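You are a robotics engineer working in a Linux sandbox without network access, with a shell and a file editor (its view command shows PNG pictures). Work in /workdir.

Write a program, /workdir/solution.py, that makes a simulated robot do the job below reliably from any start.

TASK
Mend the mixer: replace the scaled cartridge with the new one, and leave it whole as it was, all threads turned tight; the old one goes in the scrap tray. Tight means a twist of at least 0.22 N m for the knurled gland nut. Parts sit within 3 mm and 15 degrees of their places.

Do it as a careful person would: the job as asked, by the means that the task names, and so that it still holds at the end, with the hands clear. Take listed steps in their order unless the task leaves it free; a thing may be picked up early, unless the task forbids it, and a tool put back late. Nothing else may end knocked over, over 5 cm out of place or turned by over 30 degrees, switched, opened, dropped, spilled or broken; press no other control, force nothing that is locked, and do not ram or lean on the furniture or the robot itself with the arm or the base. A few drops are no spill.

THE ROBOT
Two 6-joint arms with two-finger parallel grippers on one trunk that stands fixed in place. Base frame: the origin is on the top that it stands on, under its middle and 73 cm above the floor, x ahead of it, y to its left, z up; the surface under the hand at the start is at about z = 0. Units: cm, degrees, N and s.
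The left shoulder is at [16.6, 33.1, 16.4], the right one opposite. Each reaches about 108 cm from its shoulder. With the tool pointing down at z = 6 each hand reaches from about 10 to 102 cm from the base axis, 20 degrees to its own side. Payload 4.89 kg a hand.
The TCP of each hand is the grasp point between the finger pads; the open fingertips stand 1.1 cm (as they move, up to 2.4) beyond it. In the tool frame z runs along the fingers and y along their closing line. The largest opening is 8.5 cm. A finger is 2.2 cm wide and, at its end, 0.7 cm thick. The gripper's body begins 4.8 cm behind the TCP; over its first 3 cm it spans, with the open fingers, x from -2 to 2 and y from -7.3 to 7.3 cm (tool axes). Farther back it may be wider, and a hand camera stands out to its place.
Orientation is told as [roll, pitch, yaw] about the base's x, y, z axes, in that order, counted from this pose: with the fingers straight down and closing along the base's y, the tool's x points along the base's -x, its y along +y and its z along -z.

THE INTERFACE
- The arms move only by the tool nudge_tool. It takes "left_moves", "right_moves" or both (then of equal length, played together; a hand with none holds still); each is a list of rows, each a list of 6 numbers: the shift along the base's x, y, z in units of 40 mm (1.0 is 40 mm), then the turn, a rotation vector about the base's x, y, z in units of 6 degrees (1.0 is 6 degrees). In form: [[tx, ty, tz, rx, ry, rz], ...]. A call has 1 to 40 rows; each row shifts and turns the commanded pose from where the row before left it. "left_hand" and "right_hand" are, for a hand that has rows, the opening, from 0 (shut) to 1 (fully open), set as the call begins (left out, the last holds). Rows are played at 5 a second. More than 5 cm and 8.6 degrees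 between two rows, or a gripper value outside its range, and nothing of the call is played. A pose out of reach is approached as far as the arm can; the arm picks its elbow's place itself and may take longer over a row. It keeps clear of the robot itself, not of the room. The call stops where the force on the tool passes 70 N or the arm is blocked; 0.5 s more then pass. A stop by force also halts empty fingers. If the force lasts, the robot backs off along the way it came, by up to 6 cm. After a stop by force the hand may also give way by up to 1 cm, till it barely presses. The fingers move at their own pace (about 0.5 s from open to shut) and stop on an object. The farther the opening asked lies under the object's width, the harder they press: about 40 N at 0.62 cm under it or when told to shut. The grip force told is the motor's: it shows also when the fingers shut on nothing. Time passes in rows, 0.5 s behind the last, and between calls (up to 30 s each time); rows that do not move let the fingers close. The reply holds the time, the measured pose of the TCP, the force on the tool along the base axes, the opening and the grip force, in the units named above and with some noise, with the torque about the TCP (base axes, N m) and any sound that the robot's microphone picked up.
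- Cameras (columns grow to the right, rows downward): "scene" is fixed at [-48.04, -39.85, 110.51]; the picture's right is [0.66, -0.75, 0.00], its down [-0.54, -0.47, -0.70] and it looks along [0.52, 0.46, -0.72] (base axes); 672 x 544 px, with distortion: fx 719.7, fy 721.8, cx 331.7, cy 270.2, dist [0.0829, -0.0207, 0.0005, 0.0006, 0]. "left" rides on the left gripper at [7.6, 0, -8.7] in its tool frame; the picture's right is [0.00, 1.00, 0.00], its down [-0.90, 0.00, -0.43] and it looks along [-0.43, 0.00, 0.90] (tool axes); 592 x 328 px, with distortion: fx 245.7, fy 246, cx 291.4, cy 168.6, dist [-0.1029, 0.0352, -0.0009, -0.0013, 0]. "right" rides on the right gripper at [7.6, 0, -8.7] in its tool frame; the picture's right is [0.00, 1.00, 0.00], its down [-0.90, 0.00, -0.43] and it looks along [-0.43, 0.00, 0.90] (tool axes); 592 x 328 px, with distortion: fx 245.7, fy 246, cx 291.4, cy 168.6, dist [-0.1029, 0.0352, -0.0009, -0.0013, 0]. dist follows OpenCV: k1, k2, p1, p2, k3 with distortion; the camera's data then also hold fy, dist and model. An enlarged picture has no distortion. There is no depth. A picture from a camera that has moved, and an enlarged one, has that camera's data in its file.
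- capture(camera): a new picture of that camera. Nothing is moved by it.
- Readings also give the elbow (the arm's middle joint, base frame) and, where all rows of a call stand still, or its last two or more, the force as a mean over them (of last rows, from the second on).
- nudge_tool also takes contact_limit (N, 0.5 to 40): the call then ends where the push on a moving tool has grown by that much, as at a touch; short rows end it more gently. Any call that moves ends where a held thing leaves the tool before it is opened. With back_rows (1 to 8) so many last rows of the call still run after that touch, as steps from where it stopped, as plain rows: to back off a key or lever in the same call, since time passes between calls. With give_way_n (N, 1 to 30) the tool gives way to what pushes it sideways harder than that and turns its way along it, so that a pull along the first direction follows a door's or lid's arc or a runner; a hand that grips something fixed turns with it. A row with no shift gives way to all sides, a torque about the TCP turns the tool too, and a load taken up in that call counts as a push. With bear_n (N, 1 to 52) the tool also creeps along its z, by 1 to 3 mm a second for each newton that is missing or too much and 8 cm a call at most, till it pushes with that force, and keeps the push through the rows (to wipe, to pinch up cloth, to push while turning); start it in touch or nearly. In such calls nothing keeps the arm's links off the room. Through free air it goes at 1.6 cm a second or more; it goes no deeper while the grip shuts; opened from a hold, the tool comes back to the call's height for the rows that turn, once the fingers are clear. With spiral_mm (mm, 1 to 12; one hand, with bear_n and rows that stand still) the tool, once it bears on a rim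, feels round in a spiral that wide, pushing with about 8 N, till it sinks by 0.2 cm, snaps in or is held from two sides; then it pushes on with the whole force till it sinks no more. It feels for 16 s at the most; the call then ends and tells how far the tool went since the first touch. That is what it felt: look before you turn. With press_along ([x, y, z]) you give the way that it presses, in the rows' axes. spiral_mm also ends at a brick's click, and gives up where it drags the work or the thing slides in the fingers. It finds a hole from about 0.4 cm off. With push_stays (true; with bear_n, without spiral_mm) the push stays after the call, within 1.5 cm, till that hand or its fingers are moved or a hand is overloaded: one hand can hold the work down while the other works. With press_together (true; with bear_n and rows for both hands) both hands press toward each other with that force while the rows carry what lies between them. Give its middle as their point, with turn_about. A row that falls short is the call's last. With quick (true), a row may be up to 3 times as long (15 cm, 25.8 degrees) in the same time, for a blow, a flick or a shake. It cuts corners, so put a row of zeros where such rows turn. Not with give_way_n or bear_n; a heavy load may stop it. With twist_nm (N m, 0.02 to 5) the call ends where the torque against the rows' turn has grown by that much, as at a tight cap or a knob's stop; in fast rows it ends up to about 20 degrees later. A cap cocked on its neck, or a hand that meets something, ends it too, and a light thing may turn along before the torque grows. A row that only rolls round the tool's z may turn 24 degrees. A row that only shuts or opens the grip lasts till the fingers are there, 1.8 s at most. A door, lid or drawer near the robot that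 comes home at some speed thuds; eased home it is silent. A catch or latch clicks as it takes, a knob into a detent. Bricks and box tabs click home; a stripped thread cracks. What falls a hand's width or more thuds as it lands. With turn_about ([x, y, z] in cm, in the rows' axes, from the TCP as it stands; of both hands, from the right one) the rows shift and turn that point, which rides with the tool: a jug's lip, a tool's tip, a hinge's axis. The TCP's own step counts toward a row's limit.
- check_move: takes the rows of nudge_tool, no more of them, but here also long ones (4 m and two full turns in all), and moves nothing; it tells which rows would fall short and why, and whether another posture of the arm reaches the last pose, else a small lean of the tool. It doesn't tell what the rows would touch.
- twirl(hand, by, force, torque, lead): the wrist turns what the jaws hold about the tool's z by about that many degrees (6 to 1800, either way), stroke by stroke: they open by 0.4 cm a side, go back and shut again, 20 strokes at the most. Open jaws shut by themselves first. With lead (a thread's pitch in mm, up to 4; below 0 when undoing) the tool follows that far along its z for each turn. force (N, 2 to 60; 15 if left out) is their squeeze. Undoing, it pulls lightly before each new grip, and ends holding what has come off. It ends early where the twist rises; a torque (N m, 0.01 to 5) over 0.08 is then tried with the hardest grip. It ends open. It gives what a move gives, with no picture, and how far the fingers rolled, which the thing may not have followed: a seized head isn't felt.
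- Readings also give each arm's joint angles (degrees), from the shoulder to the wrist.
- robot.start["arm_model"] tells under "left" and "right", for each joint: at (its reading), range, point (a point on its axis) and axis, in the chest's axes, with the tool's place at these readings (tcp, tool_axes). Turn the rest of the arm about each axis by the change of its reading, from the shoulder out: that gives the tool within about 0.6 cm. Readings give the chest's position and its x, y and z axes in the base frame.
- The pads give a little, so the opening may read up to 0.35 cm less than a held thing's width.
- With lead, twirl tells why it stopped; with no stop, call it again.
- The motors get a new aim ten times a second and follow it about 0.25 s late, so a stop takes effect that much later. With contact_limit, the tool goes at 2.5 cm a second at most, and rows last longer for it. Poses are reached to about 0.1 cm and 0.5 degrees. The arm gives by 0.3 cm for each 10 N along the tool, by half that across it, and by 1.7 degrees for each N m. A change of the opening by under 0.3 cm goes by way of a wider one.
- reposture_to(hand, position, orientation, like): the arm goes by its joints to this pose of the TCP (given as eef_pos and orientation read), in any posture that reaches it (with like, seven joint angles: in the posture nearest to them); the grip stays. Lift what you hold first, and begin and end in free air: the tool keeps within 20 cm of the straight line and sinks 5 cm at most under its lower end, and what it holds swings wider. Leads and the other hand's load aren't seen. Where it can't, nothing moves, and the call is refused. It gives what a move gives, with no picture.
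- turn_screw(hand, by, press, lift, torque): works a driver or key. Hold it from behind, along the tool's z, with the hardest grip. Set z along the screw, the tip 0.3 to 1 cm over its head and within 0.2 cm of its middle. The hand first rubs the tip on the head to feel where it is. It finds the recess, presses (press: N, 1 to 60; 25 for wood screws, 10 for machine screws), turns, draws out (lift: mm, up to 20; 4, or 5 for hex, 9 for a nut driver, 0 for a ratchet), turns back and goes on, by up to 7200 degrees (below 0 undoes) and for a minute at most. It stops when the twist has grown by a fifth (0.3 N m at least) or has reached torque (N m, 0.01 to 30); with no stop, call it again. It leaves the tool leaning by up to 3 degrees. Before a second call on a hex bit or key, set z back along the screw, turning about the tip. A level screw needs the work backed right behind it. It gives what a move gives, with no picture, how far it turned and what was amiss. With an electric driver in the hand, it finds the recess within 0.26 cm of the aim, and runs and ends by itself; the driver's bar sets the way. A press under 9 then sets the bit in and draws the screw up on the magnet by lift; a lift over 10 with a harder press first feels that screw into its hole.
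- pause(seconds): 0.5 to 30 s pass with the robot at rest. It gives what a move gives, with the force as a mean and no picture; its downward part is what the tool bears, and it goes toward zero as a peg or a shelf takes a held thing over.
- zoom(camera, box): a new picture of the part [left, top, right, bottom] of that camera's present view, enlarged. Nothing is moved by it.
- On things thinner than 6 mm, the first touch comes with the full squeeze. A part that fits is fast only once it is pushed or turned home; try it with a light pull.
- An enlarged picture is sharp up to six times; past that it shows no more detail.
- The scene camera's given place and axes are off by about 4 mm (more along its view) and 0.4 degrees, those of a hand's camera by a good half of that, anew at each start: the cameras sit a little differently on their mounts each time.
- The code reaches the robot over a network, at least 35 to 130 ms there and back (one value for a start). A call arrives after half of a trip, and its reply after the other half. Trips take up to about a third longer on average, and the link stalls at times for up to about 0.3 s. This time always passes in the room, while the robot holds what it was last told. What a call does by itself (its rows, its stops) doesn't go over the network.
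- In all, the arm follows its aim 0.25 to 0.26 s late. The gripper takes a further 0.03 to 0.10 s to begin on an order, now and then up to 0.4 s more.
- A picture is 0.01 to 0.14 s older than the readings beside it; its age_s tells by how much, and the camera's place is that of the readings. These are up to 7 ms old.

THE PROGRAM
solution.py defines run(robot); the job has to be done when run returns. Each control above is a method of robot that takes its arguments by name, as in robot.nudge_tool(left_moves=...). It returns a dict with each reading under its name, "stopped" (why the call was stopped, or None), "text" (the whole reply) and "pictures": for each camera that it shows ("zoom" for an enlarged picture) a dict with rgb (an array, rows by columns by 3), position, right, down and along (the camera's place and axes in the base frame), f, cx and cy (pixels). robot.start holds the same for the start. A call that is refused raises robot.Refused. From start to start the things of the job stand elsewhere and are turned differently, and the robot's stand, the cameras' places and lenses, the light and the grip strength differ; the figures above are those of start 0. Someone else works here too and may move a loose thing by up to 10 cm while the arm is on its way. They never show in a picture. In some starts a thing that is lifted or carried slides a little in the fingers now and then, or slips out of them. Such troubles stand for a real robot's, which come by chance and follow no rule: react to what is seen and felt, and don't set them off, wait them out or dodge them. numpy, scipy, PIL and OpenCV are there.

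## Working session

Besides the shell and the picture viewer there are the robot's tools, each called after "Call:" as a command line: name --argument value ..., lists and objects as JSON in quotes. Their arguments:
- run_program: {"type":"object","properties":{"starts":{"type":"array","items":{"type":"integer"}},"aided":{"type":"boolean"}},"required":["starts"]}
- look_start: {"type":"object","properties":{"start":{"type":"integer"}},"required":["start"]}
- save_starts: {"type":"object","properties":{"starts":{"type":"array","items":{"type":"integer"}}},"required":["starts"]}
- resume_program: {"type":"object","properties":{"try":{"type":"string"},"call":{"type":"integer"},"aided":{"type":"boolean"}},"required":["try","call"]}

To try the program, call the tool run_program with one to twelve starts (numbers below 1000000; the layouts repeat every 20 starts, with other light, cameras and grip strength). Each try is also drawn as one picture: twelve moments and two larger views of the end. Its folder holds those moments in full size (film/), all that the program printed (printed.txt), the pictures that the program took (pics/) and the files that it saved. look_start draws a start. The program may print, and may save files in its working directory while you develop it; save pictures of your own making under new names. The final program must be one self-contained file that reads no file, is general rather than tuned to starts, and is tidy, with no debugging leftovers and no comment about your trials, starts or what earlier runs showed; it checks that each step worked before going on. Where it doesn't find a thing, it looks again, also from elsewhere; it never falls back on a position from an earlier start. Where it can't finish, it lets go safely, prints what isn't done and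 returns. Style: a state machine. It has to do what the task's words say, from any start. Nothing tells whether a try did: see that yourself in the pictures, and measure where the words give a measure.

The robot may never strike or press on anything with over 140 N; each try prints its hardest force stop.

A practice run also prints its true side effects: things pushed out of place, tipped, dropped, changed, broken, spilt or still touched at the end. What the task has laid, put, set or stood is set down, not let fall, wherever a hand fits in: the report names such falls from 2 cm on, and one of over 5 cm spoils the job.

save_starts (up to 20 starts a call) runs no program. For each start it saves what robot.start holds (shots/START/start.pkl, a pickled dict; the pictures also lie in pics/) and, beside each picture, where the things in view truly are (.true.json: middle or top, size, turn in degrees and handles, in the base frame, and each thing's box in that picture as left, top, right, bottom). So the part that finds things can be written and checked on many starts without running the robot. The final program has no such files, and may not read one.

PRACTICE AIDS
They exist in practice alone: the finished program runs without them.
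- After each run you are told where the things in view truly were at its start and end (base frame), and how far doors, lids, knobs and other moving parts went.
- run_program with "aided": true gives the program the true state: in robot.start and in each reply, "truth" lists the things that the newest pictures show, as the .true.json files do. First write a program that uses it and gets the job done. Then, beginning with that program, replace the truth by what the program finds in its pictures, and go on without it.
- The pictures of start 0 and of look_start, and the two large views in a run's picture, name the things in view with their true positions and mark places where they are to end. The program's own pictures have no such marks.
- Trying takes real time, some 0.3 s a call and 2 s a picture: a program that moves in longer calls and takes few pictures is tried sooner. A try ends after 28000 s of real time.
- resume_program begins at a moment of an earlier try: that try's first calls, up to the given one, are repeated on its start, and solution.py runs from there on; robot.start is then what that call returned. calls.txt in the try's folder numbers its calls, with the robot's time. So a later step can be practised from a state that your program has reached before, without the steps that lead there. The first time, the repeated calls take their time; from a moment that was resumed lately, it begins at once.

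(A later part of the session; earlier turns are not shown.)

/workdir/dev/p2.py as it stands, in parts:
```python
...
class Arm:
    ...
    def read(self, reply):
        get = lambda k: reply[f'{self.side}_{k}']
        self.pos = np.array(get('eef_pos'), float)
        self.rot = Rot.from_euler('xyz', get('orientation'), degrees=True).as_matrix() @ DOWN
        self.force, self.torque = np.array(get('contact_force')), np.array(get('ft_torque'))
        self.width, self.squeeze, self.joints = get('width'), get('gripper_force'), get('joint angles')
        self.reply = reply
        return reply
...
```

Call:
run_program --starts '[400,401,402,403,404,405,406,407,408,409,410,411]' --aided true

```text
start 400: the program ran to its end; ended at 686 s after 472 calls; force stops 0; side effects: none; picture: runs/044_start400/film.png
truly, at the start (base frame, cm): new cartridge middle [9.2, 16.3, 3.2], turned 48.0 degrees; mixer lever middle [22.0, 20.0, 10.0], turned -90.0 degrees; chrome dome middle [24.0, 20.0, 6.9], turned -90.0 degrees; scrap tray top [25.0, -1.6, 0.4], turned 17.0 degrees; scrap tray middle [25.0, -1.6, 1.3], turned 17.0 degrees; mixer leaflet middle [51.1, 28.3, 13.3], turned -95.0 degrees
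truly, at the end (base frame, cm): new cartridge middle [9.2, 16.3, 3.2], turned 48.0 degrees; pressure ring middle [46.9, -2.9, 0.4], turned 115.0 degrees; mixer lever middle [37.8, -0.3, 1.0], turned -123.0 degrees; knurled gland nut middle [37.0, -9.2, 1.5], turned -174.0 degrees; chrome dome middle [33.6, 2.3, 2.8], turned -94.0 degrees; scaled cartridge middle [35.0, -2.5, 1.3], turned -129.0 degrees; scrap tray top [24.8, -1.7, 0.4], turned 17.0 degrees; scrap tray middle [24.8, -1.7, 1.3], turned 17.0 degrees; mixer leaflet middle [51.1, 28.3, 13.3], turned -95.0 degrees
[87] STACK dome on lever
[87] The dome slipped from the fingers.
[163] STACK ring on lever
[163] The pressure ring slipped from the fingers.
[211] The pressure ring is not seen where it was.
[318] The pressure ring is not seen where it was.
[399] STACK scaled on lever
[399] The scaled cartridge slipped from the fingers.
[471] Gave up: step APPROACH failed 14 times.
[472] Not done: scaled cartridge in the scrap tray; new cartridge fitted to the mixer; pressure ring fitted to the mixer; gland nut fitted to the mixer; dome fitted to the mixer; lever fitted to the mixer.
[472] t 685.9 real 1457 extra: reco:dome-tab#87 sear:dome-tab#90 reco:ring-tab#163 sear:ring-tab#166 ap sear:ring-tab#211 ap sear:ring-tab#267 appr:ring-tab#313 sear:ring-tab#318 appr:ring-tab#358 gr li se reco:scaled-tra#399 sear:scaled-tra#402 ap sear:scaled-tra#406 ap sear:scaled-tra#411 appr:scaled-tra#420 sear:scaled-tra#420 appr:scaled-tra#425 sear:scaled-tra#425 appr:scaled-tra#430 sear:scaled-tra#430 appr:scaled-tra#435 sear:scaled-tra#435 appr:scaled-tra#439 sear:scaled-tra#439 appr:scaled-tra#444 sear:scaled-tra#444 appr:scaled-tra#448 sear:scaled-tra#448 appr:scaled-tra#452 sear:scaled-tra#452 appr:scaled-tra#457 sear:scaled-tra#457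 appr:scaled-tra#461 sear:scaled-tra#461 appr:scaled-tra#466 sear:scaled-tra#466

start 401: the program ran to its end; ended at 1005 s after 734 calls; force stops 0; side effects: none; picture: runs/044_start401/film.png
truly, at the start (base frame, cm): new cartridge middle [30.3, 0.4, 3.2], turned -23.0 degrees; mixer lever middle [22.0, 10.0, 10.0], turned -90.0 degrees; chrome dome middle [24.0, 10.0, 6.9], turned -90.0 degrees; mixer leaflet middle [49.1, 6.5, 13.3], turned -100.0 degrees; scrap tray middle [20.3, -5.6, 1.3], turned -105.0 degrees
truly, at the end (base frame, cm): new cartridge middle [24.0, 10.0, 7.2], turned -91.0 degrees; mixer lever middle [22.0, 10.0, 10.0], turned -90.0 degrees; chrome dome middle [24.0, 10.0, 6.9], turned -89.0 degrees; scaled cartridge middle [20.4, -5.5, 3.6], turned 125.0 degrees; scrap tray top [20.3, -5.6, 0.4], turned -105.0 degrees; mixer leaflet middle [49.1, 6.5, 13.3], turned -100.0 degrees; scrap tray middle [20.3, -5.6, 1.3], turned -105.0 degrees
[132] STACK nut on lever
[132] The gland nut slipped from the fingers.
[223] STACK ring on nut
[223] The pressure ring slipped from the fingers.
[311] STACK scaled on lever
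[311] The scaled cartridge slipped from the fingers.
[414] STACK new on nut
[414] The new cartridge slipped from the fingers.
[479] The pressure ring is not seen where it was.
[527] STACK ring on lever
[527] The pressure ring slipped from the fingers.
[679] The gland nut took a twist of 0.27 N m.
[734] Done: the mixer is whole with its new cartridge, and the scaled one is in the tray.
[734] t 1004.6 real 1761 extra: reco:nut-tab#132 sear:nut-tab#135 ap gr li se sear:nut-tab#162 ap gr li se re ch reco:ring-tab#223 sear:ring-tab#226 ap gr li se reco:scaled-tra#311 sear:scaled-tra#314 ap gr li se sear:scaled-tra#345 ap gr li se re ch appr:scaled-tra#373 grip:scaled-tra#380 lift:scaled-tra#383 set_:scaled-tra#386 re ch reco:new-mix#414 sear:new-mix#417 ap gr li in sear:ring-mix#479 ap ap gr li reco:ring-mix#527 sear:ring-mix#530 appr:ring-mix#535 gr li in re ch

start 402: the program ran to its end; ended at 1016 s after 790 calls; force stops 0; side effects: none; picture: runs/044_start402/film.png
truly, at the start (base frame, cm): new cartridge middle [30.2, 32.4, 3.2], turned 69.0 degrees; mixer lever middle [32.0, 20.0, 10.0], turned -90.0 degrees; chrome dome middle [34.0, 20.0, 6.9], turned -90.0 degrees; scrap tray top [18.8, 4.2, 0.4], turned 100.0 degrees; mixer leaflet middle [54.5, 21.1, 13.3], turned -76.0 degrees; scrap tray middle [18.8, 4.2, 1.3], turned 100.0 degrees
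truly, at the end (base frame, cm): mixer lever middle [32.0, 20.0, 10.0], turned -90.0 degrees; chrome dome middle [34.0, 20.0, 6.9], turned -135.0 degrees; scaled cartridge middle [19.1, 4.4, 3.6], turned -88.0 degrees; scrap tray top [18.8, 4.2, 0.4], turned 100.0 degrees; mixer leaflet middle [54.5, 21.1, 13.3], turned -76.0 degrees; scrap tray middle [18.8, 4.2, 1.3], turned 100.0 degrees
[85] STACK dome on lever
[85] The dome slipped from the fingers.
[239] STACK nut on dome
[239] The gland nut slipped from the fingers.
[315] STACK ring on lever
[315] The pressure ring slipped from the fingers.
[402] STACK scaled on ring
[402] The scaled cartridge slipped from the fingers.
[482] STACK new on dome
[482] The new cartridge slipped from the fingers.
[560] STACK ring on lever
[560] The pressure ring slipped from the fingers.
[734] The gland nut took a twist of 0.31 N m.
[790] Done: the mixer is whole with its new cartridge, and the scaled one is in the tray.
[790] t 1016.1 real 1813 extra: reco:dome-tab#85 sear:dome-tab#88 ap gr li se sear:dome-tab#115 ap gr li se re ch reco:nut-tab#239 sear:nut-tab#242 ap gr li se reco:ring-tab#315 sear:ring-tab#318 ap gr li se reco:scaled-tra#402 sear:scaled-tra#405 ap ap gr li se reco:new-mix#482 sear:new-mix#485 ap gr li in reco:ring-mix#560 sear:ring-mix#563 ap gr li in

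start 403: the program ran to its end; ended at 1064 s after 797 calls; force stops 0; side effects: none; picture: runs/044_start403/film.png
truly, at the start (base frame, cm): new cartridge middle [32.2, -2.4, 3.2], turned 123.0 degrees; mixer lever middle [32.0, 15.0, 10.0], turned -90.0 degrees; chrome dome middle [34.0, 15.0, 6.9], turned -90.0 degrees; scrap tray top [24.5, -13.9, 0.4], turned -55.0 degrees; mixer leaflet middle [55.2, 19.3, 13.3], turned -74.0 degrees; scrap tray middle [24.5, -13.9, 1.3], turned -55.0 degrees
truly, at the end (base frame, cm): mixer lever middle [32.1, 14.9, 10.0], turned -86.0 degrees; chrome dome middle [34.0, 15.0, 6.9], turned -89.0 degrees; scaled cartridge middle [24.4, -13.5, 3.6], turned 121.0 degrees; scrap tray top [24.5, -13.9, 0.4], turned -55.0 degrees; mixer leaflet middle [55.2, 19.3, 13.3], turned -74.0 degrees; scrap tray middle [24.5, -13.9, 1.3], turned -55.0 degrees
[133] STACK nut on lever
[133] The gland nut slipped from the fingers.
[209] STACK ring on dome
[209] The pressure ring slipped from the fingers.
[275] STACK ring on lever
[275] The pressure ring slipped from the fingers.
[363] STACK scaled on ring
[363] The scaled cartridge slipped from the fingers.
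[471] STACK new on lever
[471] The new cartridge slipped from the fingers.
[572] STACK ring on dome
[572] The pressure ring slipped from the fingers.
[741] The gland nut took a twist of 0.32 N m.
[797] Done: the mixer is whole with its new cartridge, and the scaled one is in the tray.
[797] t 1063.8 real 1883 extra: reco:nut-tab#133 sear:nut-tab#136 ap gr li se sear:nut-tab#163 ap gr li se re ch reco:ring-tab#209 sear:ring-tab#212 ap gr li reco:ring-tab#275 sear:ring-tab#278 ap gr li se reco:scaled-tra#363 sear:scaled-tra#366 ap gr li se sear:scaled-tra#393 ap gr li se re ch appr:scaled-tra#428 grip:scaled-tra#435 lift:scaled-tra#439 set_:scaled-tra#442 re ch reco:new-mix#471 sear:new-mix#474 ap gr li sear:new-mix#501 ap gr li se re ch appr:new-mix#529 grip:new-mix#536 lift:new-mix#540 in re ch reco:ring-mix#572 sear:ring-mix#575 ap gr li in

start 404: the program ran to its end; ended at 1105 s after 801 calls; force stops 0; side effects: none; picture: runs/044_start404/film.png
truly, at the start (base frame, cm): new cartridge middle [12.4, -7.9, 3.2], turned -108.0 degrees; mixer lever middle [27.0, 10.0, 10.0], turned -90.0 degrees; chrome dome middle [29.0, 10.0, 6.9], turned -90.0 degrees; scrap tray top [28.6, -5.0, 0.4], turned 8.0 degrees; mixer leaflet middle [56.4, 0.1, 13.3], turned -88.0 degrees; scrap tray middle [28.6, -5.0, 1.3], turned 8.0 degrees
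truly, at the end (base frame, cm): mixer lever middle [27.0, 10.0, 10.0], turned -90.0 degrees; chrome dome middle [29.0, 10.0, 6.9], turned -92.0 degrees; scaled cartridge middle [28.4, -5.1, 3.6], turned -89.0 degrees; scrap tray top [28.6, -5.0, 0.4], turned 8.0 degrees; scrap tray middle [28.6, -5.0, 1.3], turned 8.0 degrees; mixer leaflet middle [56.4, 0.1, 13.3], turned -88.0 degrees
[134] STACK nut on lever
[134] The gland nut slipped from the fingers.
[209] STACK ring on dome
[209] The pressure ring slipped from the fingers.
[273] STACK ring on dome
[273] The pressure ring slipped from the fingers.
[309] The pressure ring is not seen where it was.
[357] The pressure ring is not seen where it was.
[471] STACK new on ring
[471] The new cartridge slipped from the fingers.
[550] STACK ring on dome
[550] The pressure ring slipped from the fingers.
[733] The gland nut took a twist of 0.35 N m.
[769] The lever is not seen where it was.
[801] Done: the mixer is whole with its new cartridge, and the scaled one is in the tray.
[801] t 1104.5 real 2045 extra: reco:nut-tab#134 sear:nut-tab#137 ap gr li se sear:nut-tab#165 ap gr li se re ch reco:ring-tab#209 sear:ring-tab#212 ap gr li reco:ring-tab#273 sear:ring-tab#276 ap sear:ring-tab#309 appr:ring-tab#354 sear:ring-tab#357 appr:ring-tab#407 gr li se reco:new-mix#471 sear:new-mix#474 ap gr li ap gr li in re ch ap reco:ring-mix#550 sear:ring-mix#553 ap gr li in sear:lever-mix#769 ap

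start 405: the program ran to its end; ended at 965 s after 673 calls; force stops 0; side effects: none; picture: runs/044_start405/film.png
truly, at the start (base frame, cm): new cartridge middle [22.0, -6.4, 3.2], turned -164.0 degrees; mixer lever middle [32.0, 5.0, 10.0], turned -90.0 degrees; chrome dome middle [34.0, 5.0, 6.9], turned -90.0 degrees; scrap tray top [35.9, -16.3, 0.4], turned 29.0 degrees; mixer leaflet middle [60.2, 4.6, 13.3], turned -86.0 degrees; scrap tray middle [35.9, -16.3, 1.3], turned 29.0 degrees
truly, at the end (base frame, cm): mixer lever middle [32.0, 4.9, 10.0], turned -90.0 degrees; chrome dome middle [34.0, 5.0, 6.9], turned 136.0 degrees; scaled cartridge middle [35.9, -16.7, 3.6], turned -91.0 degrees; scrap tray top [35.9, -16.3, 0.4], turned 29.0 degrees; mixer leaflet middle [60.2, 4.6, 13.3], turned -86.0 degrees; scrap tray middle [35.9, -16.3, 1.3], turned 29.0 degrees
[83] STACK dome on lever
[83] The dome slipped from the fingers.
[183] STACK nut on dome
[183] The gland nut slipped from the fingers.
[260] STACK ring on nut
[260] The pressure ring slipped from the fingers.
[323] STACK new on ring
[323] The new cartridge slipped from the fingers.
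[419] STACK ring on nut
[419] The pressure ring slipped from the fingers.
[454] The pressure ring is not seen where it was.
[483] The pressure ring is not seen where it was.
[618] The gland nut took a twist of 0.28 N m.
[673] Done: the mixer is whole with its new cartridge, and the scaled one is in the tray.
[673] t 965.0 real 1680 extra: reco:dome-tab#83 sear:dome-tab#86 ap gr li se sear:dome-tab#114 ap gr li se re ch reco:nut-tab#183 sear:nut-tab#186 ap gr li se reco:ring-tab#260 sear:ring-tab#263 reco:new-mix#323 sear:new-mix#326 ap gr li ap gr li in re ch ap reco:ring-mix#419 sear:ring-mix#422 ap sear:ring-mix#454 appr:ring-mix#479 sear:ring-mix#483 appr:ring-mix#528 gr li in

start 406: the program ran to its end; ended at 1178 s after 854 calls; force stops 0; side effects: none; picture: runs/044_start406/film.png
truly, at the start (base frame, cm): new cartridge middle [14.9, 3.9, 3.2], turned -138.0 degrees; mixer lever middle [22.0, 20.0, 10.0], turned -90.0 degrees; chrome dome middle [24.0, 20.0, 6.9], turned -90.0 degrees; scrap tray top [27.2, -2.4, 0.4], turned 5.0 degrees; mixer leaflet middle [45.9, 20.9, 13.3], turned -88.0 degrees; scrap tray middle [27.2, -2.4, 1.3], turned 5.0 degrees
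truly, at the end (base frame, cm): mixer lever middle [22.0, 19.9, 10.0], turned -89.0 degrees; chrome dome middle [24.0, 20.0, 6.9], turned -66.0 degrees; scaled cartridge middle [27.5, -2.5, 3.6], turned -87.0 degrees; scrap tray top [27.2, -2.4, 0.4], turned 5.0 degrees; mixer leaflet middle [45.9, 20.9, 13.3], turned -88.0 degrees; scrap tray middle [27.2, -2.4, 1.3], turned 5.0 degrees
[84] STACK dome on lever
[84] The dome slipped from the fingers.
[157] STACK nut on dome
[157] The gland nut slipped from the fingers.
[235] STACK ring on nut
[235] The pressure ring slipped from the fingers.
[287] The pressure ring is not seen where it was.
[372] STACK ring on nut
[372] The pressure ring slipped from the fingers.
[458] STACK scaled on ring
[458] The scaled cartridge slipped from the fingers.
[539] STACK new on lever
[539] The new cartridge slipped from the fingers.
[617] STACK ring on lever
[617] The pressure ring slipped from the fingers.
[798] The gland nut took a twist of 0.28 N m.
[854] Done: the mixer is whole with its new cartridge, and the scaled one is in the tray.
[854] t 1177.7 real 2144 extra: reco:dome-tab#84 sear:dome-tab#87 ap gr li se reco:nut-tab#157 sear:nut-tab#160 ap gr li se reco:ring-tab#235 sear:ring-tab#238 ap sear:ring-tab#287 ap gr li reco:ring-tab#372 sear:ring-tab#375 appr:ring-tab#418 gr li se reco:scaled-tra#458 sear:scaled-tra#461 ap ap gr li se reco:new-mix#539 sear:new-mix#542 ap gr li in reco:ring-mix#617 sear:ring-mix#620 ap gr li in

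start 407: the program ran to its end; ended at 1004 s after 710 calls; force stops 0; side effects: none; picture: runs/044_start407/film.png
truly, at the start (base frame, cm): new cartridge middle [28.5, 32.5, 3.2], turned -173.0 degrees; mixer lever middle [32.0, 20.0, 10.0], turned -90.0 degrees; chrome dome middle [34.0, 20.0, 6.9], turned -90.0 degrees; mixer leaflet middle [57.2, 14.3, 13.3], turned -85.0 degrees; scrap tray middle [31.5, -2.2, 1.3], turned -70.0 degrees
truly, at the end (base frame, cm): mixer lever middle [32.1, 20.0, 10.0], turned -90.0 degrees; chrome dome middle [34.0, 20.0, 6.9], turned -90.0 degrees; scaled cartridge middle [31.5, -2.0, 3.6], turned -90.0 degrees; scrap tray top [31.5, -2.2, 0.4], turned -70.0 degrees; mixer leaflet middle [57.2, 14.3, 13.3], turned -85.0 degrees; scrap tray middle [31.5, -2.2, 1.3], turned -70.0 degrees
[131] STACK nut on lever
[131] The gland nut slipped from the fingers.
[178] STACK ring on nut
[178] The pressure ring slipped from the fingers.
[240] STACK ring on lever
[240] The pressure ring slipped from the fingers.
[329] STACK scaled on ring
[329] The scaled cartridge slipped from the fingers.
[436] STACK ring on nut
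[436] The pressure ring slipped from the fingers.
[654] The gland nut took a twist of 0.34 N m.
[710] Done: the mixer is whole with its new cartridge, and the scaled one is in the tray.
[710] t 1003.8 real 1888 extra: reco:nut-tab#131 sear:nut-tab#134 ap gr li se reco:ring-tab#178 sear:ring-tab#181 ap gr li reco:ring-tab#240 sear:ring-tab#243 ap gr li se reco:scaled-tra#329 sear:scaled-tra#332 ap ap gr li se reco:ring-mix#436 sear:ring-mix#439 ap gr li ap gr li in re ch

start 408: the program ran to its end; ended at 861 s after 626 calls; force stops 0; side effects: none; picture: runs/044_start408/film.png
truly, at the start (base frame, cm): new cartridge middle [29.1, 8.8, 3.2], turned 67.0 degrees; mixer lever middle [27.0, 20.0, 10.0], turned -90.0 degrees; chrome dome middle [29.0, 20.0, 6.9], turned -90.0 degrees; scrap tray top [29.1, -13.8, 0.4], turned -68.0 degrees; mixer leaflet middle [49.6, 15.9, 13.3], turned -90.0 degrees; scrap tray middle [29.1, -13.8, 1.3], turned -68.0 degrees
truly, at the end (base frame, cm): mixer lever middle [27.0, 20.0, 10.0], turned -90.0 degrees; chrome dome middle [29.0, 20.0, 6.9], turned -89.0 degrees; scaled cartridge middle [29.0, -13.5, 3.6], turned -89.0 degrees; scrap tray top [29.1, -13.8, 0.4], turned -68.0 degrees; mixer leaflet middle [49.6, 15.9, 13.3], turned -90.0 degrees; scrap tray middle [29.1, -13.8, 1.3], turned -68.0 degrees
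[132] STACK nut on lever
[132] The gland nut slipped from the fingers.
[208] STACK ring on lever
[208] The pressure ring slipped from the fingers.
[344] STACK ring on dome
[344] The pressure ring slipped from the fingers.
[566] The gland nut took a twist of 0.28 N m.
[626] Done: the mixer is whole with its new cartridge, and the scaled one is in the tray.
[626] t 860.5 real 1533 extra: reco:nut-tab#132 sear:nut-tab#135 ap gr li se reco:ring-tab#208 sear:ring-tab#211 ap gr li se reco:ring-mix#344 sear:ring-mix#347 ap gr li ap gr li in re ch ap

start 409: the program ran to its end; ended at 1235 s after 984 calls; force stops 0; side effects: none; picture: runs/044_start409/film.png
truly, at the start (base frame, cm): new cartridge middle [24.0, -29.6, 3.2], turned -174.0 degrees; mixer lever middle [27.0, 5.0, 10.0], turned -90.0 degrees; chrome dome middle [29.0, 5.0, 6.9], turned -90.0 degrees; scrap tray top [34.5, -26.9, 0.4], turned -87.0 degrees; mixer leaflet middle [53.3, 9.3, 13.3], turned -100.0 degrees; scrap tray middle [34.5, -26.9, 1.3], turned -87.0 degrees
truly, at the end (base frame, cm): mixer lever middle [27.1, 5.0, 10.0], turned -90.0 degrees; chrome dome middle [29.0, 5.0, 6.9], turned -90.0 degrees; scaled cartridge middle [34.5, -26.5, 3.6], turned -88.0 degrees; scrap tray top [34.5, -26.9, 0.4], turned -87.0 degrees; mixer leaflet middle [53.3, 9.3, 13.3], turned -100.0 degrees; scrap tray middle [34.5, -26.9, 1.3], turned -87.0 degrees
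[131] STACK nut on lever
[131] The gland nut slipped from the fingers.
[228] STACK ring on dome
[228] The pressure ring slipped from the fingers.
[297] STACK ring on dome
[297] The pressure ring slipped from the fingers.
[332] The pressure ring is not seen where it was.
[494] STACK new on nut
[494] The new cartridge slipped from the fingers.
[589] STACK ring on nut
[589] The pressure ring slipped from the fingers.
[806] The gland nut took a twist of 0.26 N m.
[907] The gland nut took a twist of 0.25 N m.
[930] The gland nut took a twist of 0.28 N m.
[984] Done: the mixer is whole with its new cartridge, and the scaled one is in the tray.
[984] t 1234.6 real 2292 extra: reco:nut-tab#131 sear:nut-tab#134 ap gr li se reco:ring-tab#228 sear:ring-tab#231 ap gr li reco:ring-tab#297 sear:ring-tab#300 ap sear:ring-tab#332 appr:ring-tab#387 gr li se sear:new-mix#463 ap gr reco:new-mix#494 sear:new-mix#497 ap gr li in reco:ring-mix#589 sear:ring-mix#592 ap gr li in sc ti sc ti

start 410: the program ran to its end; ended at 1252 s after 888 calls; force stops 0; side effects: none; picture: runs/044_start410/film.png
truly, at the start (base frame, cm): new cartridge middle [9.9, 2.1, 3.2], turned 169.0 degrees; mixer lever middle [22.0, 15.0, 10.0], turned -90.0 degrees; chrome dome middle [24.0, 15.0, 6.9], turned -90.0 degrees; mixer leaflet middle [40.5, 18.8, 13.3], turned -86.0 degrees; scrap tray middle [18.9, -10.8, 1.3], turned -122.0 degrees
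truly, at the end (base frame, cm): mixer lever middle [22.0, 15.0, 10.0], turned -90.0 degrees; chrome dome middle [24.0, 15.0, 6.9], turned -134.0 degrees; scaled cartridge middle [19.5, -10.5, 3.6], turned -86.0 degrees; scrap tray top [18.9, -10.8, 0.4], turned -122.0 degrees; mixer leaflet middle [40.5, 18.8, 13.3], turned -86.0 degrees; scrap tray middle [18.9, -10.8, 1.3], turned -122.0 degrees
[87] STACK dome on lever
[87] The dome slipped from the fingers.
[188] STACK nut on dome
[188] The gland nut slipped from the fingers.
[264] STACK ring on dome
[264] The pressure ring slipped from the fingers.
[315] The pressure ring is not seen where it was.
[379] STACK ring on dome
[379] The pressure ring slipped from the fingers.
[465] STACK scaled on nut
[465] The scaled cartridge slipped from the fingers.
[542] STACK new on ring
[542] The new cartridge slipped from the fingers.
[616] STACK ring on dome
[616] The pressure ring slipped from the fingers.
[832] The gland nut took a twist of 0.27 N m.
[888] Done: the mixer is whole with its new cartridge, and the scaled one is in the tray.
[888] t 1251.9 real 2152 extra: reco:dome-tab#87 sear:dome-tab#90 ap gr li se sear:dome-tab#118 ap gr li se re ch reco:nut-tab#188 sear:nut-tab#191 ap gr li se reco:ring-tab#264 sear:ring-tab#267 ap sear:ring-tab#315 ap gr li reco:ring-tab#379 sear:ring-tab#382 appr:ring-tab#424 gr li se reco:scaled-tra#465 sear:scaled-tra#468 ap gr li se reco:new-mix#542 sear:new-mix#545 ap gr li in reco:ring-mix#616 sear:ring-mix#619 ap gr li in

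start 411: the program ran to its end; ended at 973 s after 741 calls; force stops 0; side effects: none; picture: runs/044_start411/film.png
truly, at the start (base frame, cm): new cartridge middle [20.2, 1.1, 3.2], turned 40.0 degrees; mixer lever middle [32.0, 5.0, 10.0], turned -90.0 degrees; chrome dome middle [34.0, 5.0, 6.9], turned -90.0 degrees; scrap tray top [33.5, -22.1, 0.4], turned -170.0 degrees; mixer leaflet middle [54.7, 9.6, 13.3], turned -94.0 degrees; scrap tray middle [33.5, -22.1, 1.3], turned -170.0 degrees
truly, at the end (base frame, cm): mixer lever middle [32.0, 5.1, 10.0], turned -90.0 degrees; chrome dome middle [34.0, 5.0, 6.9], turned -79.0 degrees; scaled cartridge middle [33.5, -22.0, 3.6], turned -89.0 degrees; scrap tray top [33.5, -22.1, 0.4], turned -170.0 degrees; mixer leaflet middle [54.7, 9.6, 13.3], turned -94.0 degrees; scrap tray middle [33.5, -22.1, 1.3], turned -170.0 degrees
[135] STACK nut on dome
[135] The gland nut slipped from the fingers.
[211] STACK ring on dome
[211] The pressure ring slipped from the fingers.
[284] STACK ring on dome
[284] The pressure ring slipped from the fingers.
[320] The pressure ring is not seen where it was.
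[467] STACK ring on nut
[467] The pressure ring slipped from the fingers.
[685] The gland nut took a twist of 0.27 N m.
[741] Done: the mixer is whole with its new cartridge, and the scaled one is in the tray.
[741] t 973.1 real 1836 extra: reco:nut-tab#135 sear:nut-tab#138 ap gr li se sear:nut-tab#165 ap gr li se re ch reco:ring-tab#211 sear:ring-tab#214 ap gr li reco:ring-tab#284 sear:ring-tab#287 ap sear:ring-tab#320 appr:ring-tab#378 gr li se reco:ring-mix#467 sear:ring-mix#470 ap gr li in
```

```bash
cd /workdir; cp /tmp/final_039.py solution.py; grep -h -B1 -A0 "find_on_part" runs/044_start4*/log.txt | grep find_on_part | awk '$4>0.45' | cut -c1-170; echo; grep -n "twist\|TIGHTEN\|SCREW nut-mix" runs/044_start409/log.txt | cut -c1-210 | sed -n 1,200p | grep -v "twist_nm: 1.2" | tail -90
```

```text
##    find_on_part ring 0.77 foot [36.93 -0.44  2.51] tilt 30 yaw -1 | err [-0.25  0.01  0.54] tilt 23 dyaw 0 (1.8s)
##    find_on_part ring 0.62 foot [36.57 -0.14  0.88] tilt 23 yaw 2 | err [-0.31  0.27 -1.07] tilt 23 dyaw 0 (1.6s)
##    find_on_part ring 0.76 foot [37.1  -0.36  1.46] tilt 20 yaw 1 | err [-0.02  0.21 -0.49] tilt 23 dyaw -0 (1.7s)
##    find_on_part ring 0.73 foot [ 34.42 -21.36   3.35] tilt 25 yaw 1 | err [-0.04 -0.06  0.3 ] tilt 0 dyaw -0 (1.5s)
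##    find_on_part new 0.68 foot [ 36.36 -21.02   3.12] tilt 1 yaw 68 | err [ 0.03 -0.01  0.12] tilt 0 dyaw 1 (4.8s)
##    find_on_part nut 0.78 foot [13.06 21.19  3.95] tilt 1 yaw -1 | err [ 0.05 -0.01  0.05] tilt 0 dyaw 0 (3.6s)
##    find_on_part ring 0.78 foot [31.73  4.28  1.94] tilt 17 yaw 4 | err [ 0.12 -0.01 -0.19] tilt 2 dyaw -0 (2.9s)
##    find_on_part new 0.67 foot [13.16 21.21  3.93] tilt 1 yaw 160 | err [0.02 0.   0.03] tilt 0 dyaw 0 (5.1s)
##    find_on_part ring 0.71 foot [31.05  5.21  2.15] tilt 5 yaw 3 | err [0.01 0.02 0.03] tilt 1 dyaw -0 (2.2s)
##    find_on_part ring 0.80 foot [20.37 22.99  3.93] tilt 1 yaw 1 | err [-0.04 -0.01  0.01] tilt 0 dyaw -0 (2.3s)
##    find_on_part ring 0.78 foot [22.39  5.35  2.15] tilt 1 yaw -0 | err [-0.02  0.04  0.03] tilt 0 dyaw -0 (1.5s)
##    find_on_part ring 0.75 foot [21.92 24.03  3.96] tilt 2 yaw -1 | err [-0.09  0.04  0.04] tilt 0 dyaw 0 (2.6s)
##    find_on_part ring 0.80 foot [21.69 25.57  3.87] tilt 2 yaw -1 | err [-0.02 -0.03 -0.05] tilt 0 dyaw -0 (2.6s)
##    find_on_part ring 0.54 foot [17.   17.09  1.2 ] tilt 34 yaw 6 | err [-3.58 -7.79 -2.79] tilt 0 dyaw 0 (2.0s)
##    find_on_part ring 0.68 foot [20.54 24.8   4.14] tilt 27 yaw 9 | err [-0.05 -0.03  0.18] tilt 0 dyaw -0 (1.7s)
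##    find_on_part ring 0.77 foot [21.96 25.84  3.95] tilt 2 yaw -1 | err [-0.04 -0.05  0.03] tilt 0 dyaw -0 (2.0s)
##    find_on_part nut 0.79 foot [21.21 13.15  3.96] tilt 0 yaw 0 | err [0.01 0.04 0.06] tilt 0 dyaw 0 (3.9s)
##    find_on_part ring 0.73 foot [23.03 24.45  3.09] tilt 1 yaw -0 | err [ 0.02 -0.05  0.07] tilt 180 dyaw -0 (2.5s)
##    find_on_part nut 0.80 foot [ 29.03 -14.87   3.97] tilt 0 yaw -2 | err [0.02 0.04 0.06] tilt 0 dyaw 0 (2.1s)
##    find_on_part ring 0.73 foot [49.41 -8.14  3.15] tilt 0 yaw 0 | err [ 0.01 -0.04  0.13] tilt 0 dyaw 0 (1.5s)
##    find_on_part ring 0.75 foot [50.02 -7.82  3.15] tilt 1 yaw -0 | err [ 0.03 -0.02  0.13] tilt 0 dyaw -0 (1.8s)
##    find_on_part new 0.62 foot [40.39 -8.93  2.22] tilt 1 yaw 129 | err [-0.05 -0.02  0.12] tilt 0 dyaw -1 (4.8s)
##    find_on_part ring 0.71 foot [ 38.88 -12.9    3.22] tilt 2 yaw 0 | err [-0.12  0.01  0.2 ] tilt 0 dyaw 0 (2.6s)
##    find_on_part ring 0.79 foot [19.96 12.99  2.19] tilt 4 yaw 1 | err [ 0.03 -0.01  0.07] tilt 2 dyaw -0 (2.4s)
##    find_on_part ring 0.64 foot [ 39.45 -12.97   2.93] tilt 15 yaw 0 | err [ 0.15  0.03 -0.1 ] tilt 0 dyaw 0 (2.5s)
##    find_on_part nut 0.76 foot [20.16  7.01  1.24] tilt 34 yaw 6 | err [-0.    0.06  0.07] tilt 34 dyaw -0 (3.8s)
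##    find_on_part ring 0.80 foot [20.77  6.93  2.46] tilt 25 yaw 3 | err [-0.09  0.03  0.3 ] tilt 0 dyaw -0 (2.8s)
##    find_on_part ring 0.71 foot [31.14  1.33  4.11] tilt 26 yaw 0 | err [-0.02  0.02  0.15] tilt 0 dyaw 0 (1.7s)
##    find_on_part ring 0.74 foot [29.43 -7.6   3.91] tilt 2 yaw -1 | err [ 0.02  0.01 -0.01] tilt 0 dyaw -0 (2.7s)
##    find_on_part ring 0.47 foot [29.07 18.82  1.32] tilt 31 yaw -2 | err [-0.86 27.27 -2.65] tilt 0 dyaw 0 (1.6s)
##    find_on_part ring 0.78 foot [29.76 -8.58  3.9 ] tilt 1 yaw -0 | err [-0.03  0.02 -0.02] tilt 0 dyaw -0 (1.8s)
##    find_on_part new 0.53 foot [12.72 17.41  3.26] tilt 0 yaw 95 | err [ 0.01 -0.01  0.26] tilt 0 dyaw -0 (5.0s)
##    find_on_part ring 0.69 foot [12.53 17.98  3.11] tilt 1 yaw -0 | err [ 0.03 -0.01  0.09] tilt 0 dyaw -0 (2.2s)
##    find_on_part nut 0.77 foot [ 33.82 -18.9    3.92] tilt 0 yaw -1 | err [0.02 0.   0.01] tilt 0 dyaw -0 (3.7s)
##    find_on_part ring 0.71 foot [ 35.37 -19.07   4.24] tilt 30 yaw -0 | err [-0.02  0.03  0.27] tilt 0 dyaw -0 (2.2s)
##    find_on_part ring 0.68 foot [ 35.03 -19.27   3.81] tilt 13 yaw -1 | err [-0.11 -0.1  -0.12] tilt 0 dyaw -0 (1.7s)
##    find_on_part ring 0.76 foot [ 34.42 -17.67   3.87] tilt 1 yaw 2 | err [ 0.02  0.02 -0.05] tilt 0 dyaw -0 (2.1s)
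##    find_on_part scaled 0.62 foot [25.28  0.99  3.09] tilt 1 yaw 3 | err [-0.06  0.    0.09] tilt 0 dyaw -0 (5.9s)
##    find_on_part ring 0.77 foot [ 35.47 -17.54   3.91] tilt 1 yaw -0 | err [-0.04 -0.03 -0.01] tilt 0 dyaw -0 (1.8s)
##    find_on_part ring 0.81 foot [31.77 19.66  3.98] tilt 1 yaw -1 | err [-0.04  0.06  0.06] tilt 0 dyaw -0 (2.6s)
##    find_on_part ring 0.71 foot [32.25 18.84  3.52] tilt 5 yaw 2 | err [-0.05  0.11 -0.4 ] tilt 0 dyaw 0 (1.6s)
##    find_on_part ring 0.76 foot [21.51 12.95  3.08] tilt 1 yaw -0 | err [ 0.   -0.04  0.06] tilt 0 dyaw -0 (1.7s)

857:## SCREW nut-mix 1 t 884.5
858:686 nudge {moves: 12, twist_nm: 0.11} t=887.8 p=[29.09, 5.04, 9.1] o=[-0.1, -0.4, -110.4] F=[-0.3, 0.8, -1.7] T=0.02 w=4.08 gf=24.4 
863:691 nudge {moves: 17, twist_nm: 0.11} t=899.3 p=[28.98, 5.0, 8.68] o=[0.0, -0.3, -110.3] F=[1.1, 0.8, 0.5] T=-0.03 w=4.08 gf=24.8 
868:696 nudge {moves: 17, twist_nm: 0.11} t=910.6 p=[29.0, 5.02, 8.56] o=[0.1, 0.0, -110.7] F=[4.4, 2.1, -0.3] T=0.04 w=4.06 gf=24.7 
873:701 nudge {moves: 17, twist_nm: 0.11} t=922.3 p=[28.99, 5.0, 8.59] o=[0.0, -0.2, -110.9] F=[4.7, -0.5, 0.6] T=0.05 w=4.05 gf=25.4 
878:706 nudge {moves: 17, twist_nm: 0.11} t=932.0 p=[29.01, 4.97, 8.53] o=[0.2, -0.2, 79.7] F=[0.0, -2.7, 0.6] T=-0.31 w=4.04 gf=24.5 stopped in row 9 (right hand): the torque grew by the amount asked; the comm
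883:## TIGHTEN nut-mix 1 t 936.4
890:##    twist 0.19
897:##    twist 0.18
904:##    twist 0.17
911:##    twist 0.10
918:##    twist 0.10
925:##    twist 0.09
932:##    twist 0.06
939:##    twist 0.14
946:##    twist 0.16
953:##    twist 0.26
960:##    twist 0.20
967:##    twist 0.21
974:##    twist 0.22
981:##    twist 0.07
988:##    twist 0.03
995:##    twist -0.03
996:## The gland nut took a twist of 0.26 N m.
997:## SCREW nut-mix 2 t 1035.9
998:807 nudge {moves: 7, twist_nm: 0.11} t=1036.9 p=[28.96, 5.02, 8.61] o=[-0.1, -0.1, 3.4] F=[-2.6, -0.9, -0.2] T=-0.17 w=4.06 gf=24.3 stopped in row 2 (right hand): the torque grew by the amount asked; the co
1003:## TIGHTEN nut-mix 2 t 1040.9
1010:##    twist 0.21
1017:##    twist 0.14
1024:##    twist 0.25
1031:##    twist 0.18
1038:##    twist 0.18
1045:##    twist 0.11
1052:##    twist 0.08
1059:##    twist 0.05
1066:##    twist 0.14
1073:##    twist 0.11
1080:##    twist 0.14
1087:##    twist 0.21
1094:##    twist 0.22
1101:##    twist 0.18
1108:##    twist 0.10
1115:##    twist 0.16
1116:## The gland nut took a twist of 0.25 N m.
1117:## SCREW nut-mix 3 t 1142.0
1118:908 nudge {moves: 7, twist_nm: 0.11} t=1143.0 p=[29.09, 5.0, 8.66] o=[-0.1, -0.3, 0.0] F=[-1.6, 0.1, -0.6] T=-0.12 w=4.03 gf=24.4 stopped in row 2 (right hand): the torque grew by the amount asked; the com
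1123:## TIGHTEN nut-mix 3 t 1147.5
1130:##    twist 0.26
1137:##    twist 0.28
1144:##    twist 0.13
1145:## The gland nut took a twist of 0.28 N m.
```

```bash
cd /workdir; ls runs/044_start400/*.pkl | tail -32 | tr '\n' ' '; grep -n "STACK scaled" -A40 runs/044_start400/log.txt | cut -c1-200; cd dev; C=3 W=620 H=345 python3 data.py '044_start400/40[3-9]*' '044_start400/41[0-5]*'
```

```text
runs/044_start400/416_search_scaled-tra.pkl runs/044_start400/419_search_scaled-tra.pkl runs/044_start400/420_search_scaled-tra.pkl runs/044_start400/423_search_scaled-tra.pkl runs/044_start400/424_search_scaled-tra.pkl runs/044_start400/425_search_scaled-tra.pkl runs/044_start400/428_search_scaled-tra.pkl runs/044_start400/429_search_scaled-tra.pkl runs/044_start400/430_search_scaled-tra.pkl runs/044_start400/433_search_scaled-tra.pkl runs/044_start400/434_search_scaled-tra.pkl runs/044_start400/435_search_scaled-tra.pkl runs/044_start400/438_search_scaled-tra.pkl runs/044_start400/439_search_scaled-tra.pkl runs/044_start400/442_search_scaled-tra.pkl runs/044_start400/443_search_scaled-tra.pkl runs/044_start400/444_search_scaled-tra.pkl runs/044_start400/447_search_scaled-tra.pkl runs/044_start400/448_search_scaled-tra.pkl runs/044_start400/451_search_scaled-tra.pkl runs/044_start400/452_search_scaled-tra.pkl runs/044_start400/455_search_scaled-tra.pkl runs/044_start400/456_search_scaled-tra.pkl runs/044_start400/457_search_scaled-tra.pkl runs/044_start400/460_search_scaled-tra.pkl runs/044_start400/461_search_scaled-tra.pkl runs/044_start400/464_search_scaled-tra.pkl runs/044_start400/465_search_scaled-tra.pkl runs/044_start400/466_search_scaled-tra.pkl runs/044_start400/469_search_scaled-tra.pkl runs/044_start400/470_search_scaled-tra.pkl runs/044_start400/471_search_scaled-tra.pkl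 505:## STACK scaled on lever
506-## RECOVER scaled-tra 1 t 550.3
507-## The scaled cartridge slipped from the fingers.
508-400 nudge {moves: 1, hand: 0.42} t=551.1 p=[37.84, -1.61, 11.08] o=[-0.3, -0.2, -0.2] F=[-0.1, -0.2, -0.7] T=0.03 w=3.64 gf=0.0 
509-401 nudge {moves: 4} t=552.5 p=[37.89, -1.55, 16.1] o=[-0.3, -0.2, -0.2] F=[0.1, -0.2, -0.3] T=-0.01 w=3.64 gf=0.1 
510-402 pause {seconds: 2} t=555.0 p=[37.89, -1.55, 16.1] o=[-0.3, -0.2, -0.2] F=[0.1, 0.0, 0.0] T=0.01 w=3.64 gf=0.0 
511-## SEARCH scaled-tra 1 t 555.0
512-404 nudge {moves: 3, hand: 1.0} t=556.2 p=[37.97, -1.61, 24.12] o=[-0.1, 0.2, -0.2] F=[0.2, 0.1, -1.2] T=0.03 w=8.5 gf=0.0 
513-405 capture search_scaled-tra
514-406 zoom search_scaled-tra
515-##    find_resting scaled 0.74 foot [37.59 -4.49  1.53] tilt 95 yaw 42 | err [ 0.14  0.04 -0.04] tilt 90 dyaw 81 (2.8s)
516-## APPROACH scaled-tra 2 t 556.2
517-## SEARCH scaled-tra 2 t 556.2
518-408 nudge {moves: 6, hand: 1.0} t=561.1 p=[37.56, -4.39, 24.07] o=[-0.2, 0.0, 40.2] F=[-0.3, 0.6, -0.2] T=-0.04 w=8.5 gf=0.0 
519-409 capture search_scaled-tra
520-410 zoom search_scaled-tra
521-##    find_resting scaled 0.61 foot [37.54 -4.49  1.4 ] tilt 93 yaw 37 | err [ 0.07  0.04 -0.08] tilt 90 dyaw 76 (2.8s)
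522-411 zoom search_scaled-tra
523-##    find_on_mixer scaled 0.13 foot [23.99 20.    3.67] tilt 0 yaw 120 | err [-11.01  22.5    5.57] tilt 90 dyaw -21 (1.4s)
524-## APPROACH scaled-tra 3 t 561.1
525-## SEARCH scaled-tra 3 t 561.1
526-413 nudge {moves: 12, hand: 1.0} t=568.6 p=[37.56, -4.52, 24.02] o=[-0.1, 0.0, 120.1] F=[0.4, 0.5, 0.8] T=0.01 w=8.5 gf=0.0 
527-414 capture search_scaled-tra
528-415 zoom search_scaled-tra
529-##    find_resting scaled 0.60 foot [37.5  -4.51  1.46] tilt 94 yaw 16 | err [ 0.02 -0.01 -0.08] tilt 90 dyaw 55 (2.7s)
530-416 zoom search_scaled-tra
531-##    find_on_mixer scaled 0.02 foot [23.99 20.    4.72] tilt 0 yaw 120 | err [-11.01  22.5    6.62] tilt 90 dyaw -21 (1.7s)
532-418 nudge {moves: 10, hand: 1.0} t=575.9 p=[37.61, -4.47, 24.02] o=[0.0, 0.0, -170.1] F=[-0.2, 0.0, -0.7] T=-0.01 w=8.5 gf=0.1 
533-419 capture search_scaled-tra
534-420 zoom search_scaled-tra
535-##    find_resting scaled 0.68 foot [37.49 -4.53  1.2 ] tilt 90 yaw 52 | err [ 0.01 -0.02 -0.08] tilt 90 dyaw -89 (2.6s)
536-## APPROACH scaled-tra 4 t 575.9
537-## SEARCH scaled-tra 4 t 575.9
538-422 nudge {moves: 35, hand: 1.0} t=586.4 p=[37.66, -4.5, 24.02] o=[-0.1, 0.2, -50.1] F=[0.0, -0.3, 0.6] T=0.01 w=8.5 gf=0.1 
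539-423 capture search_scaled-tra
540-424 zoom search_scaled-tra
541-##    find_resting scaled 0.64 foot [37.6  -4.51  1.5 ] tilt 95 yaw 37 | err [ 0.11 -0.02 -0.08] tilt 90 dyaw 76 (2.9s)
542-425 zoom search_scaled-tra
543-##    find_resting scaled 0.22 foot [ 45.66 -50.     1.45] tilt 94 yaw -139 | err [ 13.81 -46.99  -0.06] tilt 90 dyaw 80 (2.8s)
544-## APPROACH scaled-tra 5 t 586.4
545-## SEARCH scaled-tra 5 t 586.4
```

View /workdir/pics/a.png

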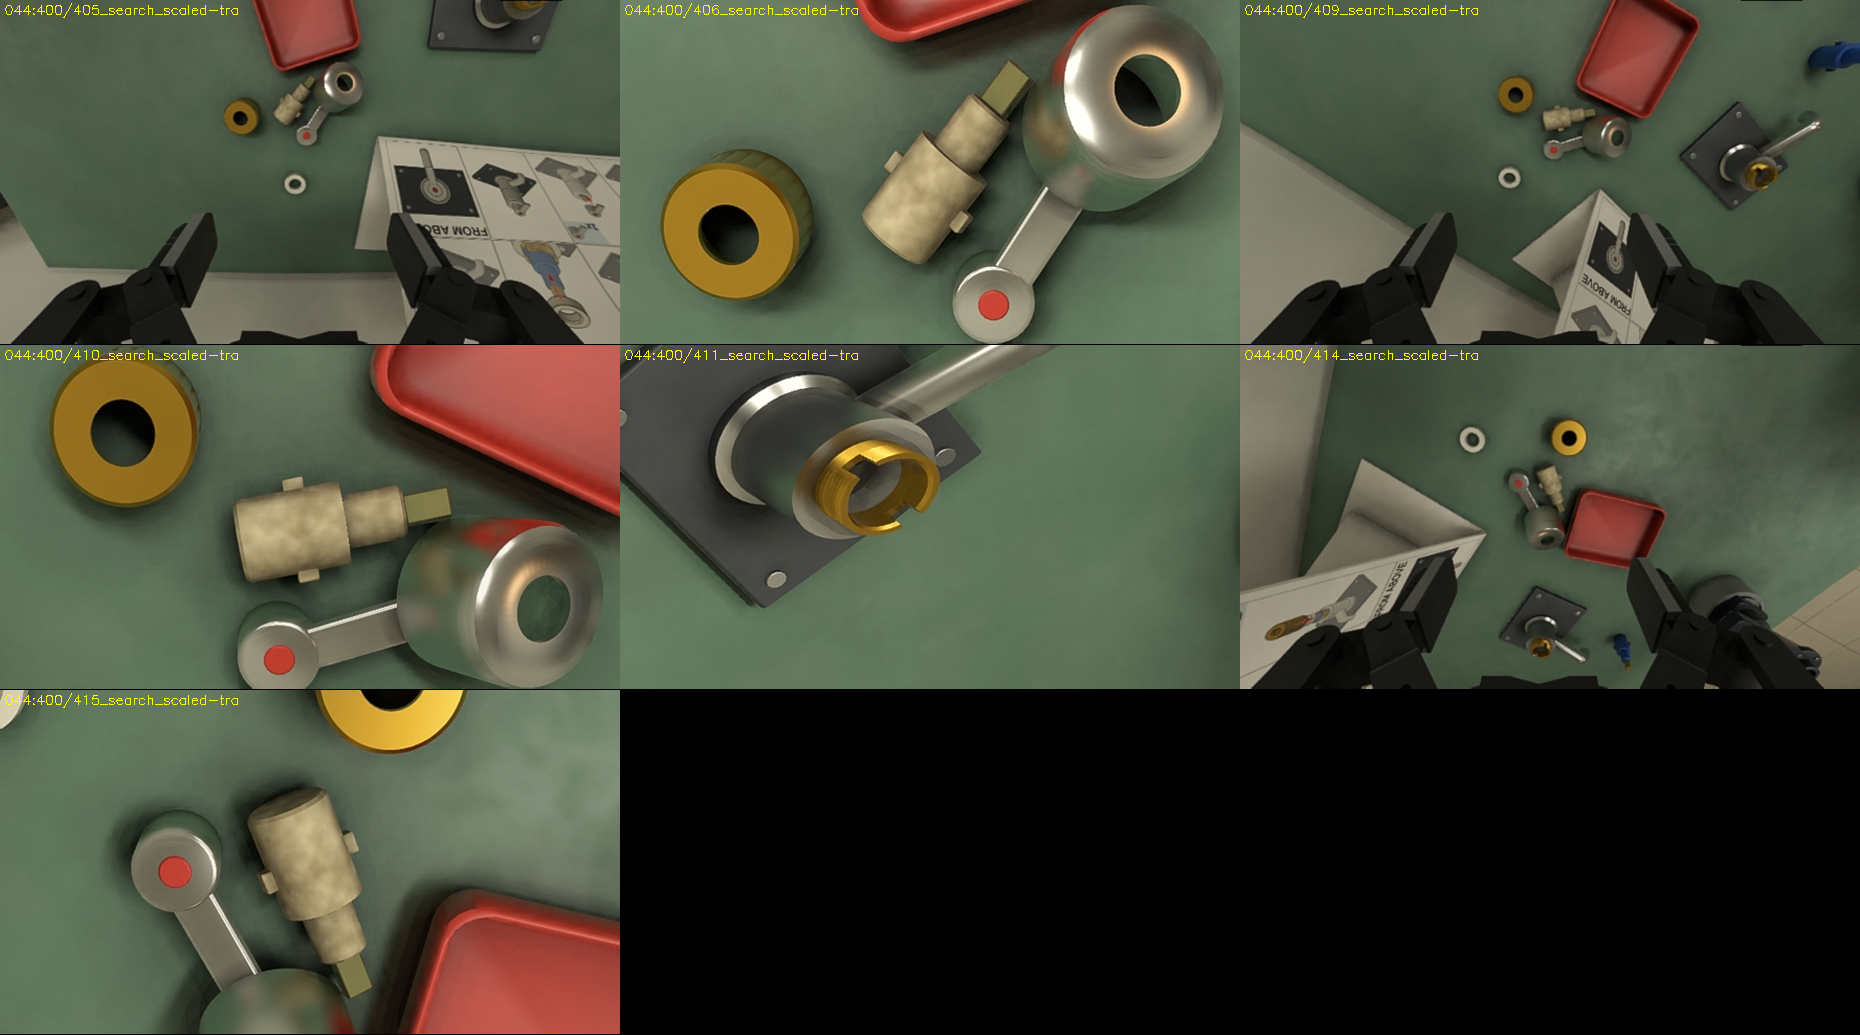

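```bash
cd /workdir; grep -n "STACK dome" -A16 runs/044_start400/log.txt | cut -c1-190; python3 - <<'EOF'
import glob,re
rows=[]
for f in glob.glob('/workdir/runs/0[34]*_start*/log.txt'):
    s=open(f).read()
    if 'TIGHTEN' not in s or 'took a twist' not in s: continue
    i=s.index('TIGHTEN'); gf=float(re.findall(r'gf=([\d.]+)',s[i:i+600])[0])
    tw=[float(x) for x in re.findall(r'took a twist of ([\d.]+)',s)]
    rows.append((gf,tw,f.split('/')[-2]))
rows.sort()
print(len(rows))
for r in rows[:22]: print(r)
print('...'); print(rows[-3:])
EOF
```

```text
98:## STACK dome on lever
99-## RECOVER dome-tab 1 t 109.0
100-## The dome slipped from the fingers.
101-88 nudge {moves: 1, hand: 0.79} t=109.8 p=[37.03, 0.08, 7.11] o=[-0.2, -0.2, 0.2] F=[0.0, -0.2, -1.0] T=0.0 w=6.71 gf=0.1 
102-89 nudge {moves: 6} t=111.5 p=[37.22, -0.05, 16.0] o=[-0.2, -0.2, 0.2] F=[-0.1, 0.2, 0.5] T=-0.02 w=6.71 gf=0.0 
103-90 pause {seconds: 2} t=114.1 p=[37.21, -0.05, 15.97] o=[-0.2, -0.2, 0.2] F=[0.1, 0.5, 0.2] T=0.02 w=6.71 gf=0.0 
104-## SEARCH dome-tab 1 t 114.1
105-92 nudge {moves: 3, hand: 1.0} t=115.3 p=[36.81, 0.16, 24.02] o=[-0.2, -0.2, 0.2] F=[-0.1, -0.2, -0.1] T=0.05 w=8.54 gf=0.0 
106-93 capture search_dome-tab
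107-94 zoom search_dome-tab
108-##    find_resting dome 0.70 foot [33.3   2.24  0.  ] tilt 0 yaw 0 | err [-0.4   0.34 -0.55] tilt 16 dyaw 0 (1.9s)
109-## APPROACH nut-tab 1 t 115.3
110-96 nudge {moves: 7, hand: 1.0} t=119.5 p=[23.83, 20.07, 16.15] o=[-0.4, -0.3, 0.2] F=[-0.1, 0.2, -0.2] T=-0.02 w=8.54 gf=0.0 
111-97 nudge {moves: 1} t=120.2 p=[23.9, 19.96, 15.6] o=[-0.3, -0.1, 0.2] F=[0.2, -0.1, -0.5] T=0.0 w=8.54 gf=0.1 
112-98 zoom approach_nut-tab
113-##    find_on_mixer nut 0.82 foot [23.99 20.    5.4 ] tilt 0 yaw -0 | err [-0.01  0.   -0.  ] tilt 0 dyaw -0 (0.1s)
114-99 nudge {moves: 5, hand: 0.71} t=122.0 p=[23.87, 19.93, 11.93] o=[-0.2, -0.2, 0.2] F=[0.3, 0.0, 1.2] T=-0.04 w=6.11 gf=0.1 
12
(23.4, [0.31], '043_start2342')
(24.7, [0.26, 0.25, 0.28], '044_start409')
(25.8, [0.27], '044_start401')
(25.9, [0.27], '044_start411')
(27.9, [0.27], '044_start410')
(28.1, [0.28], '044_start406')
(31.7, [0.28], '044_start405')
(32.1, [0.34], '044_start407')
(32.2, [0.35], '044_start404')
(33.1, [0.32], '044_start403')
(34.1, [0.28], '044_start408')
(42.2, [0.31], '044_start402')
...
[(33.1, [0.32], '044_start403'), (34.1, [0.28], '044_start408'), (42.2, [0.31], '044_start402')]
```

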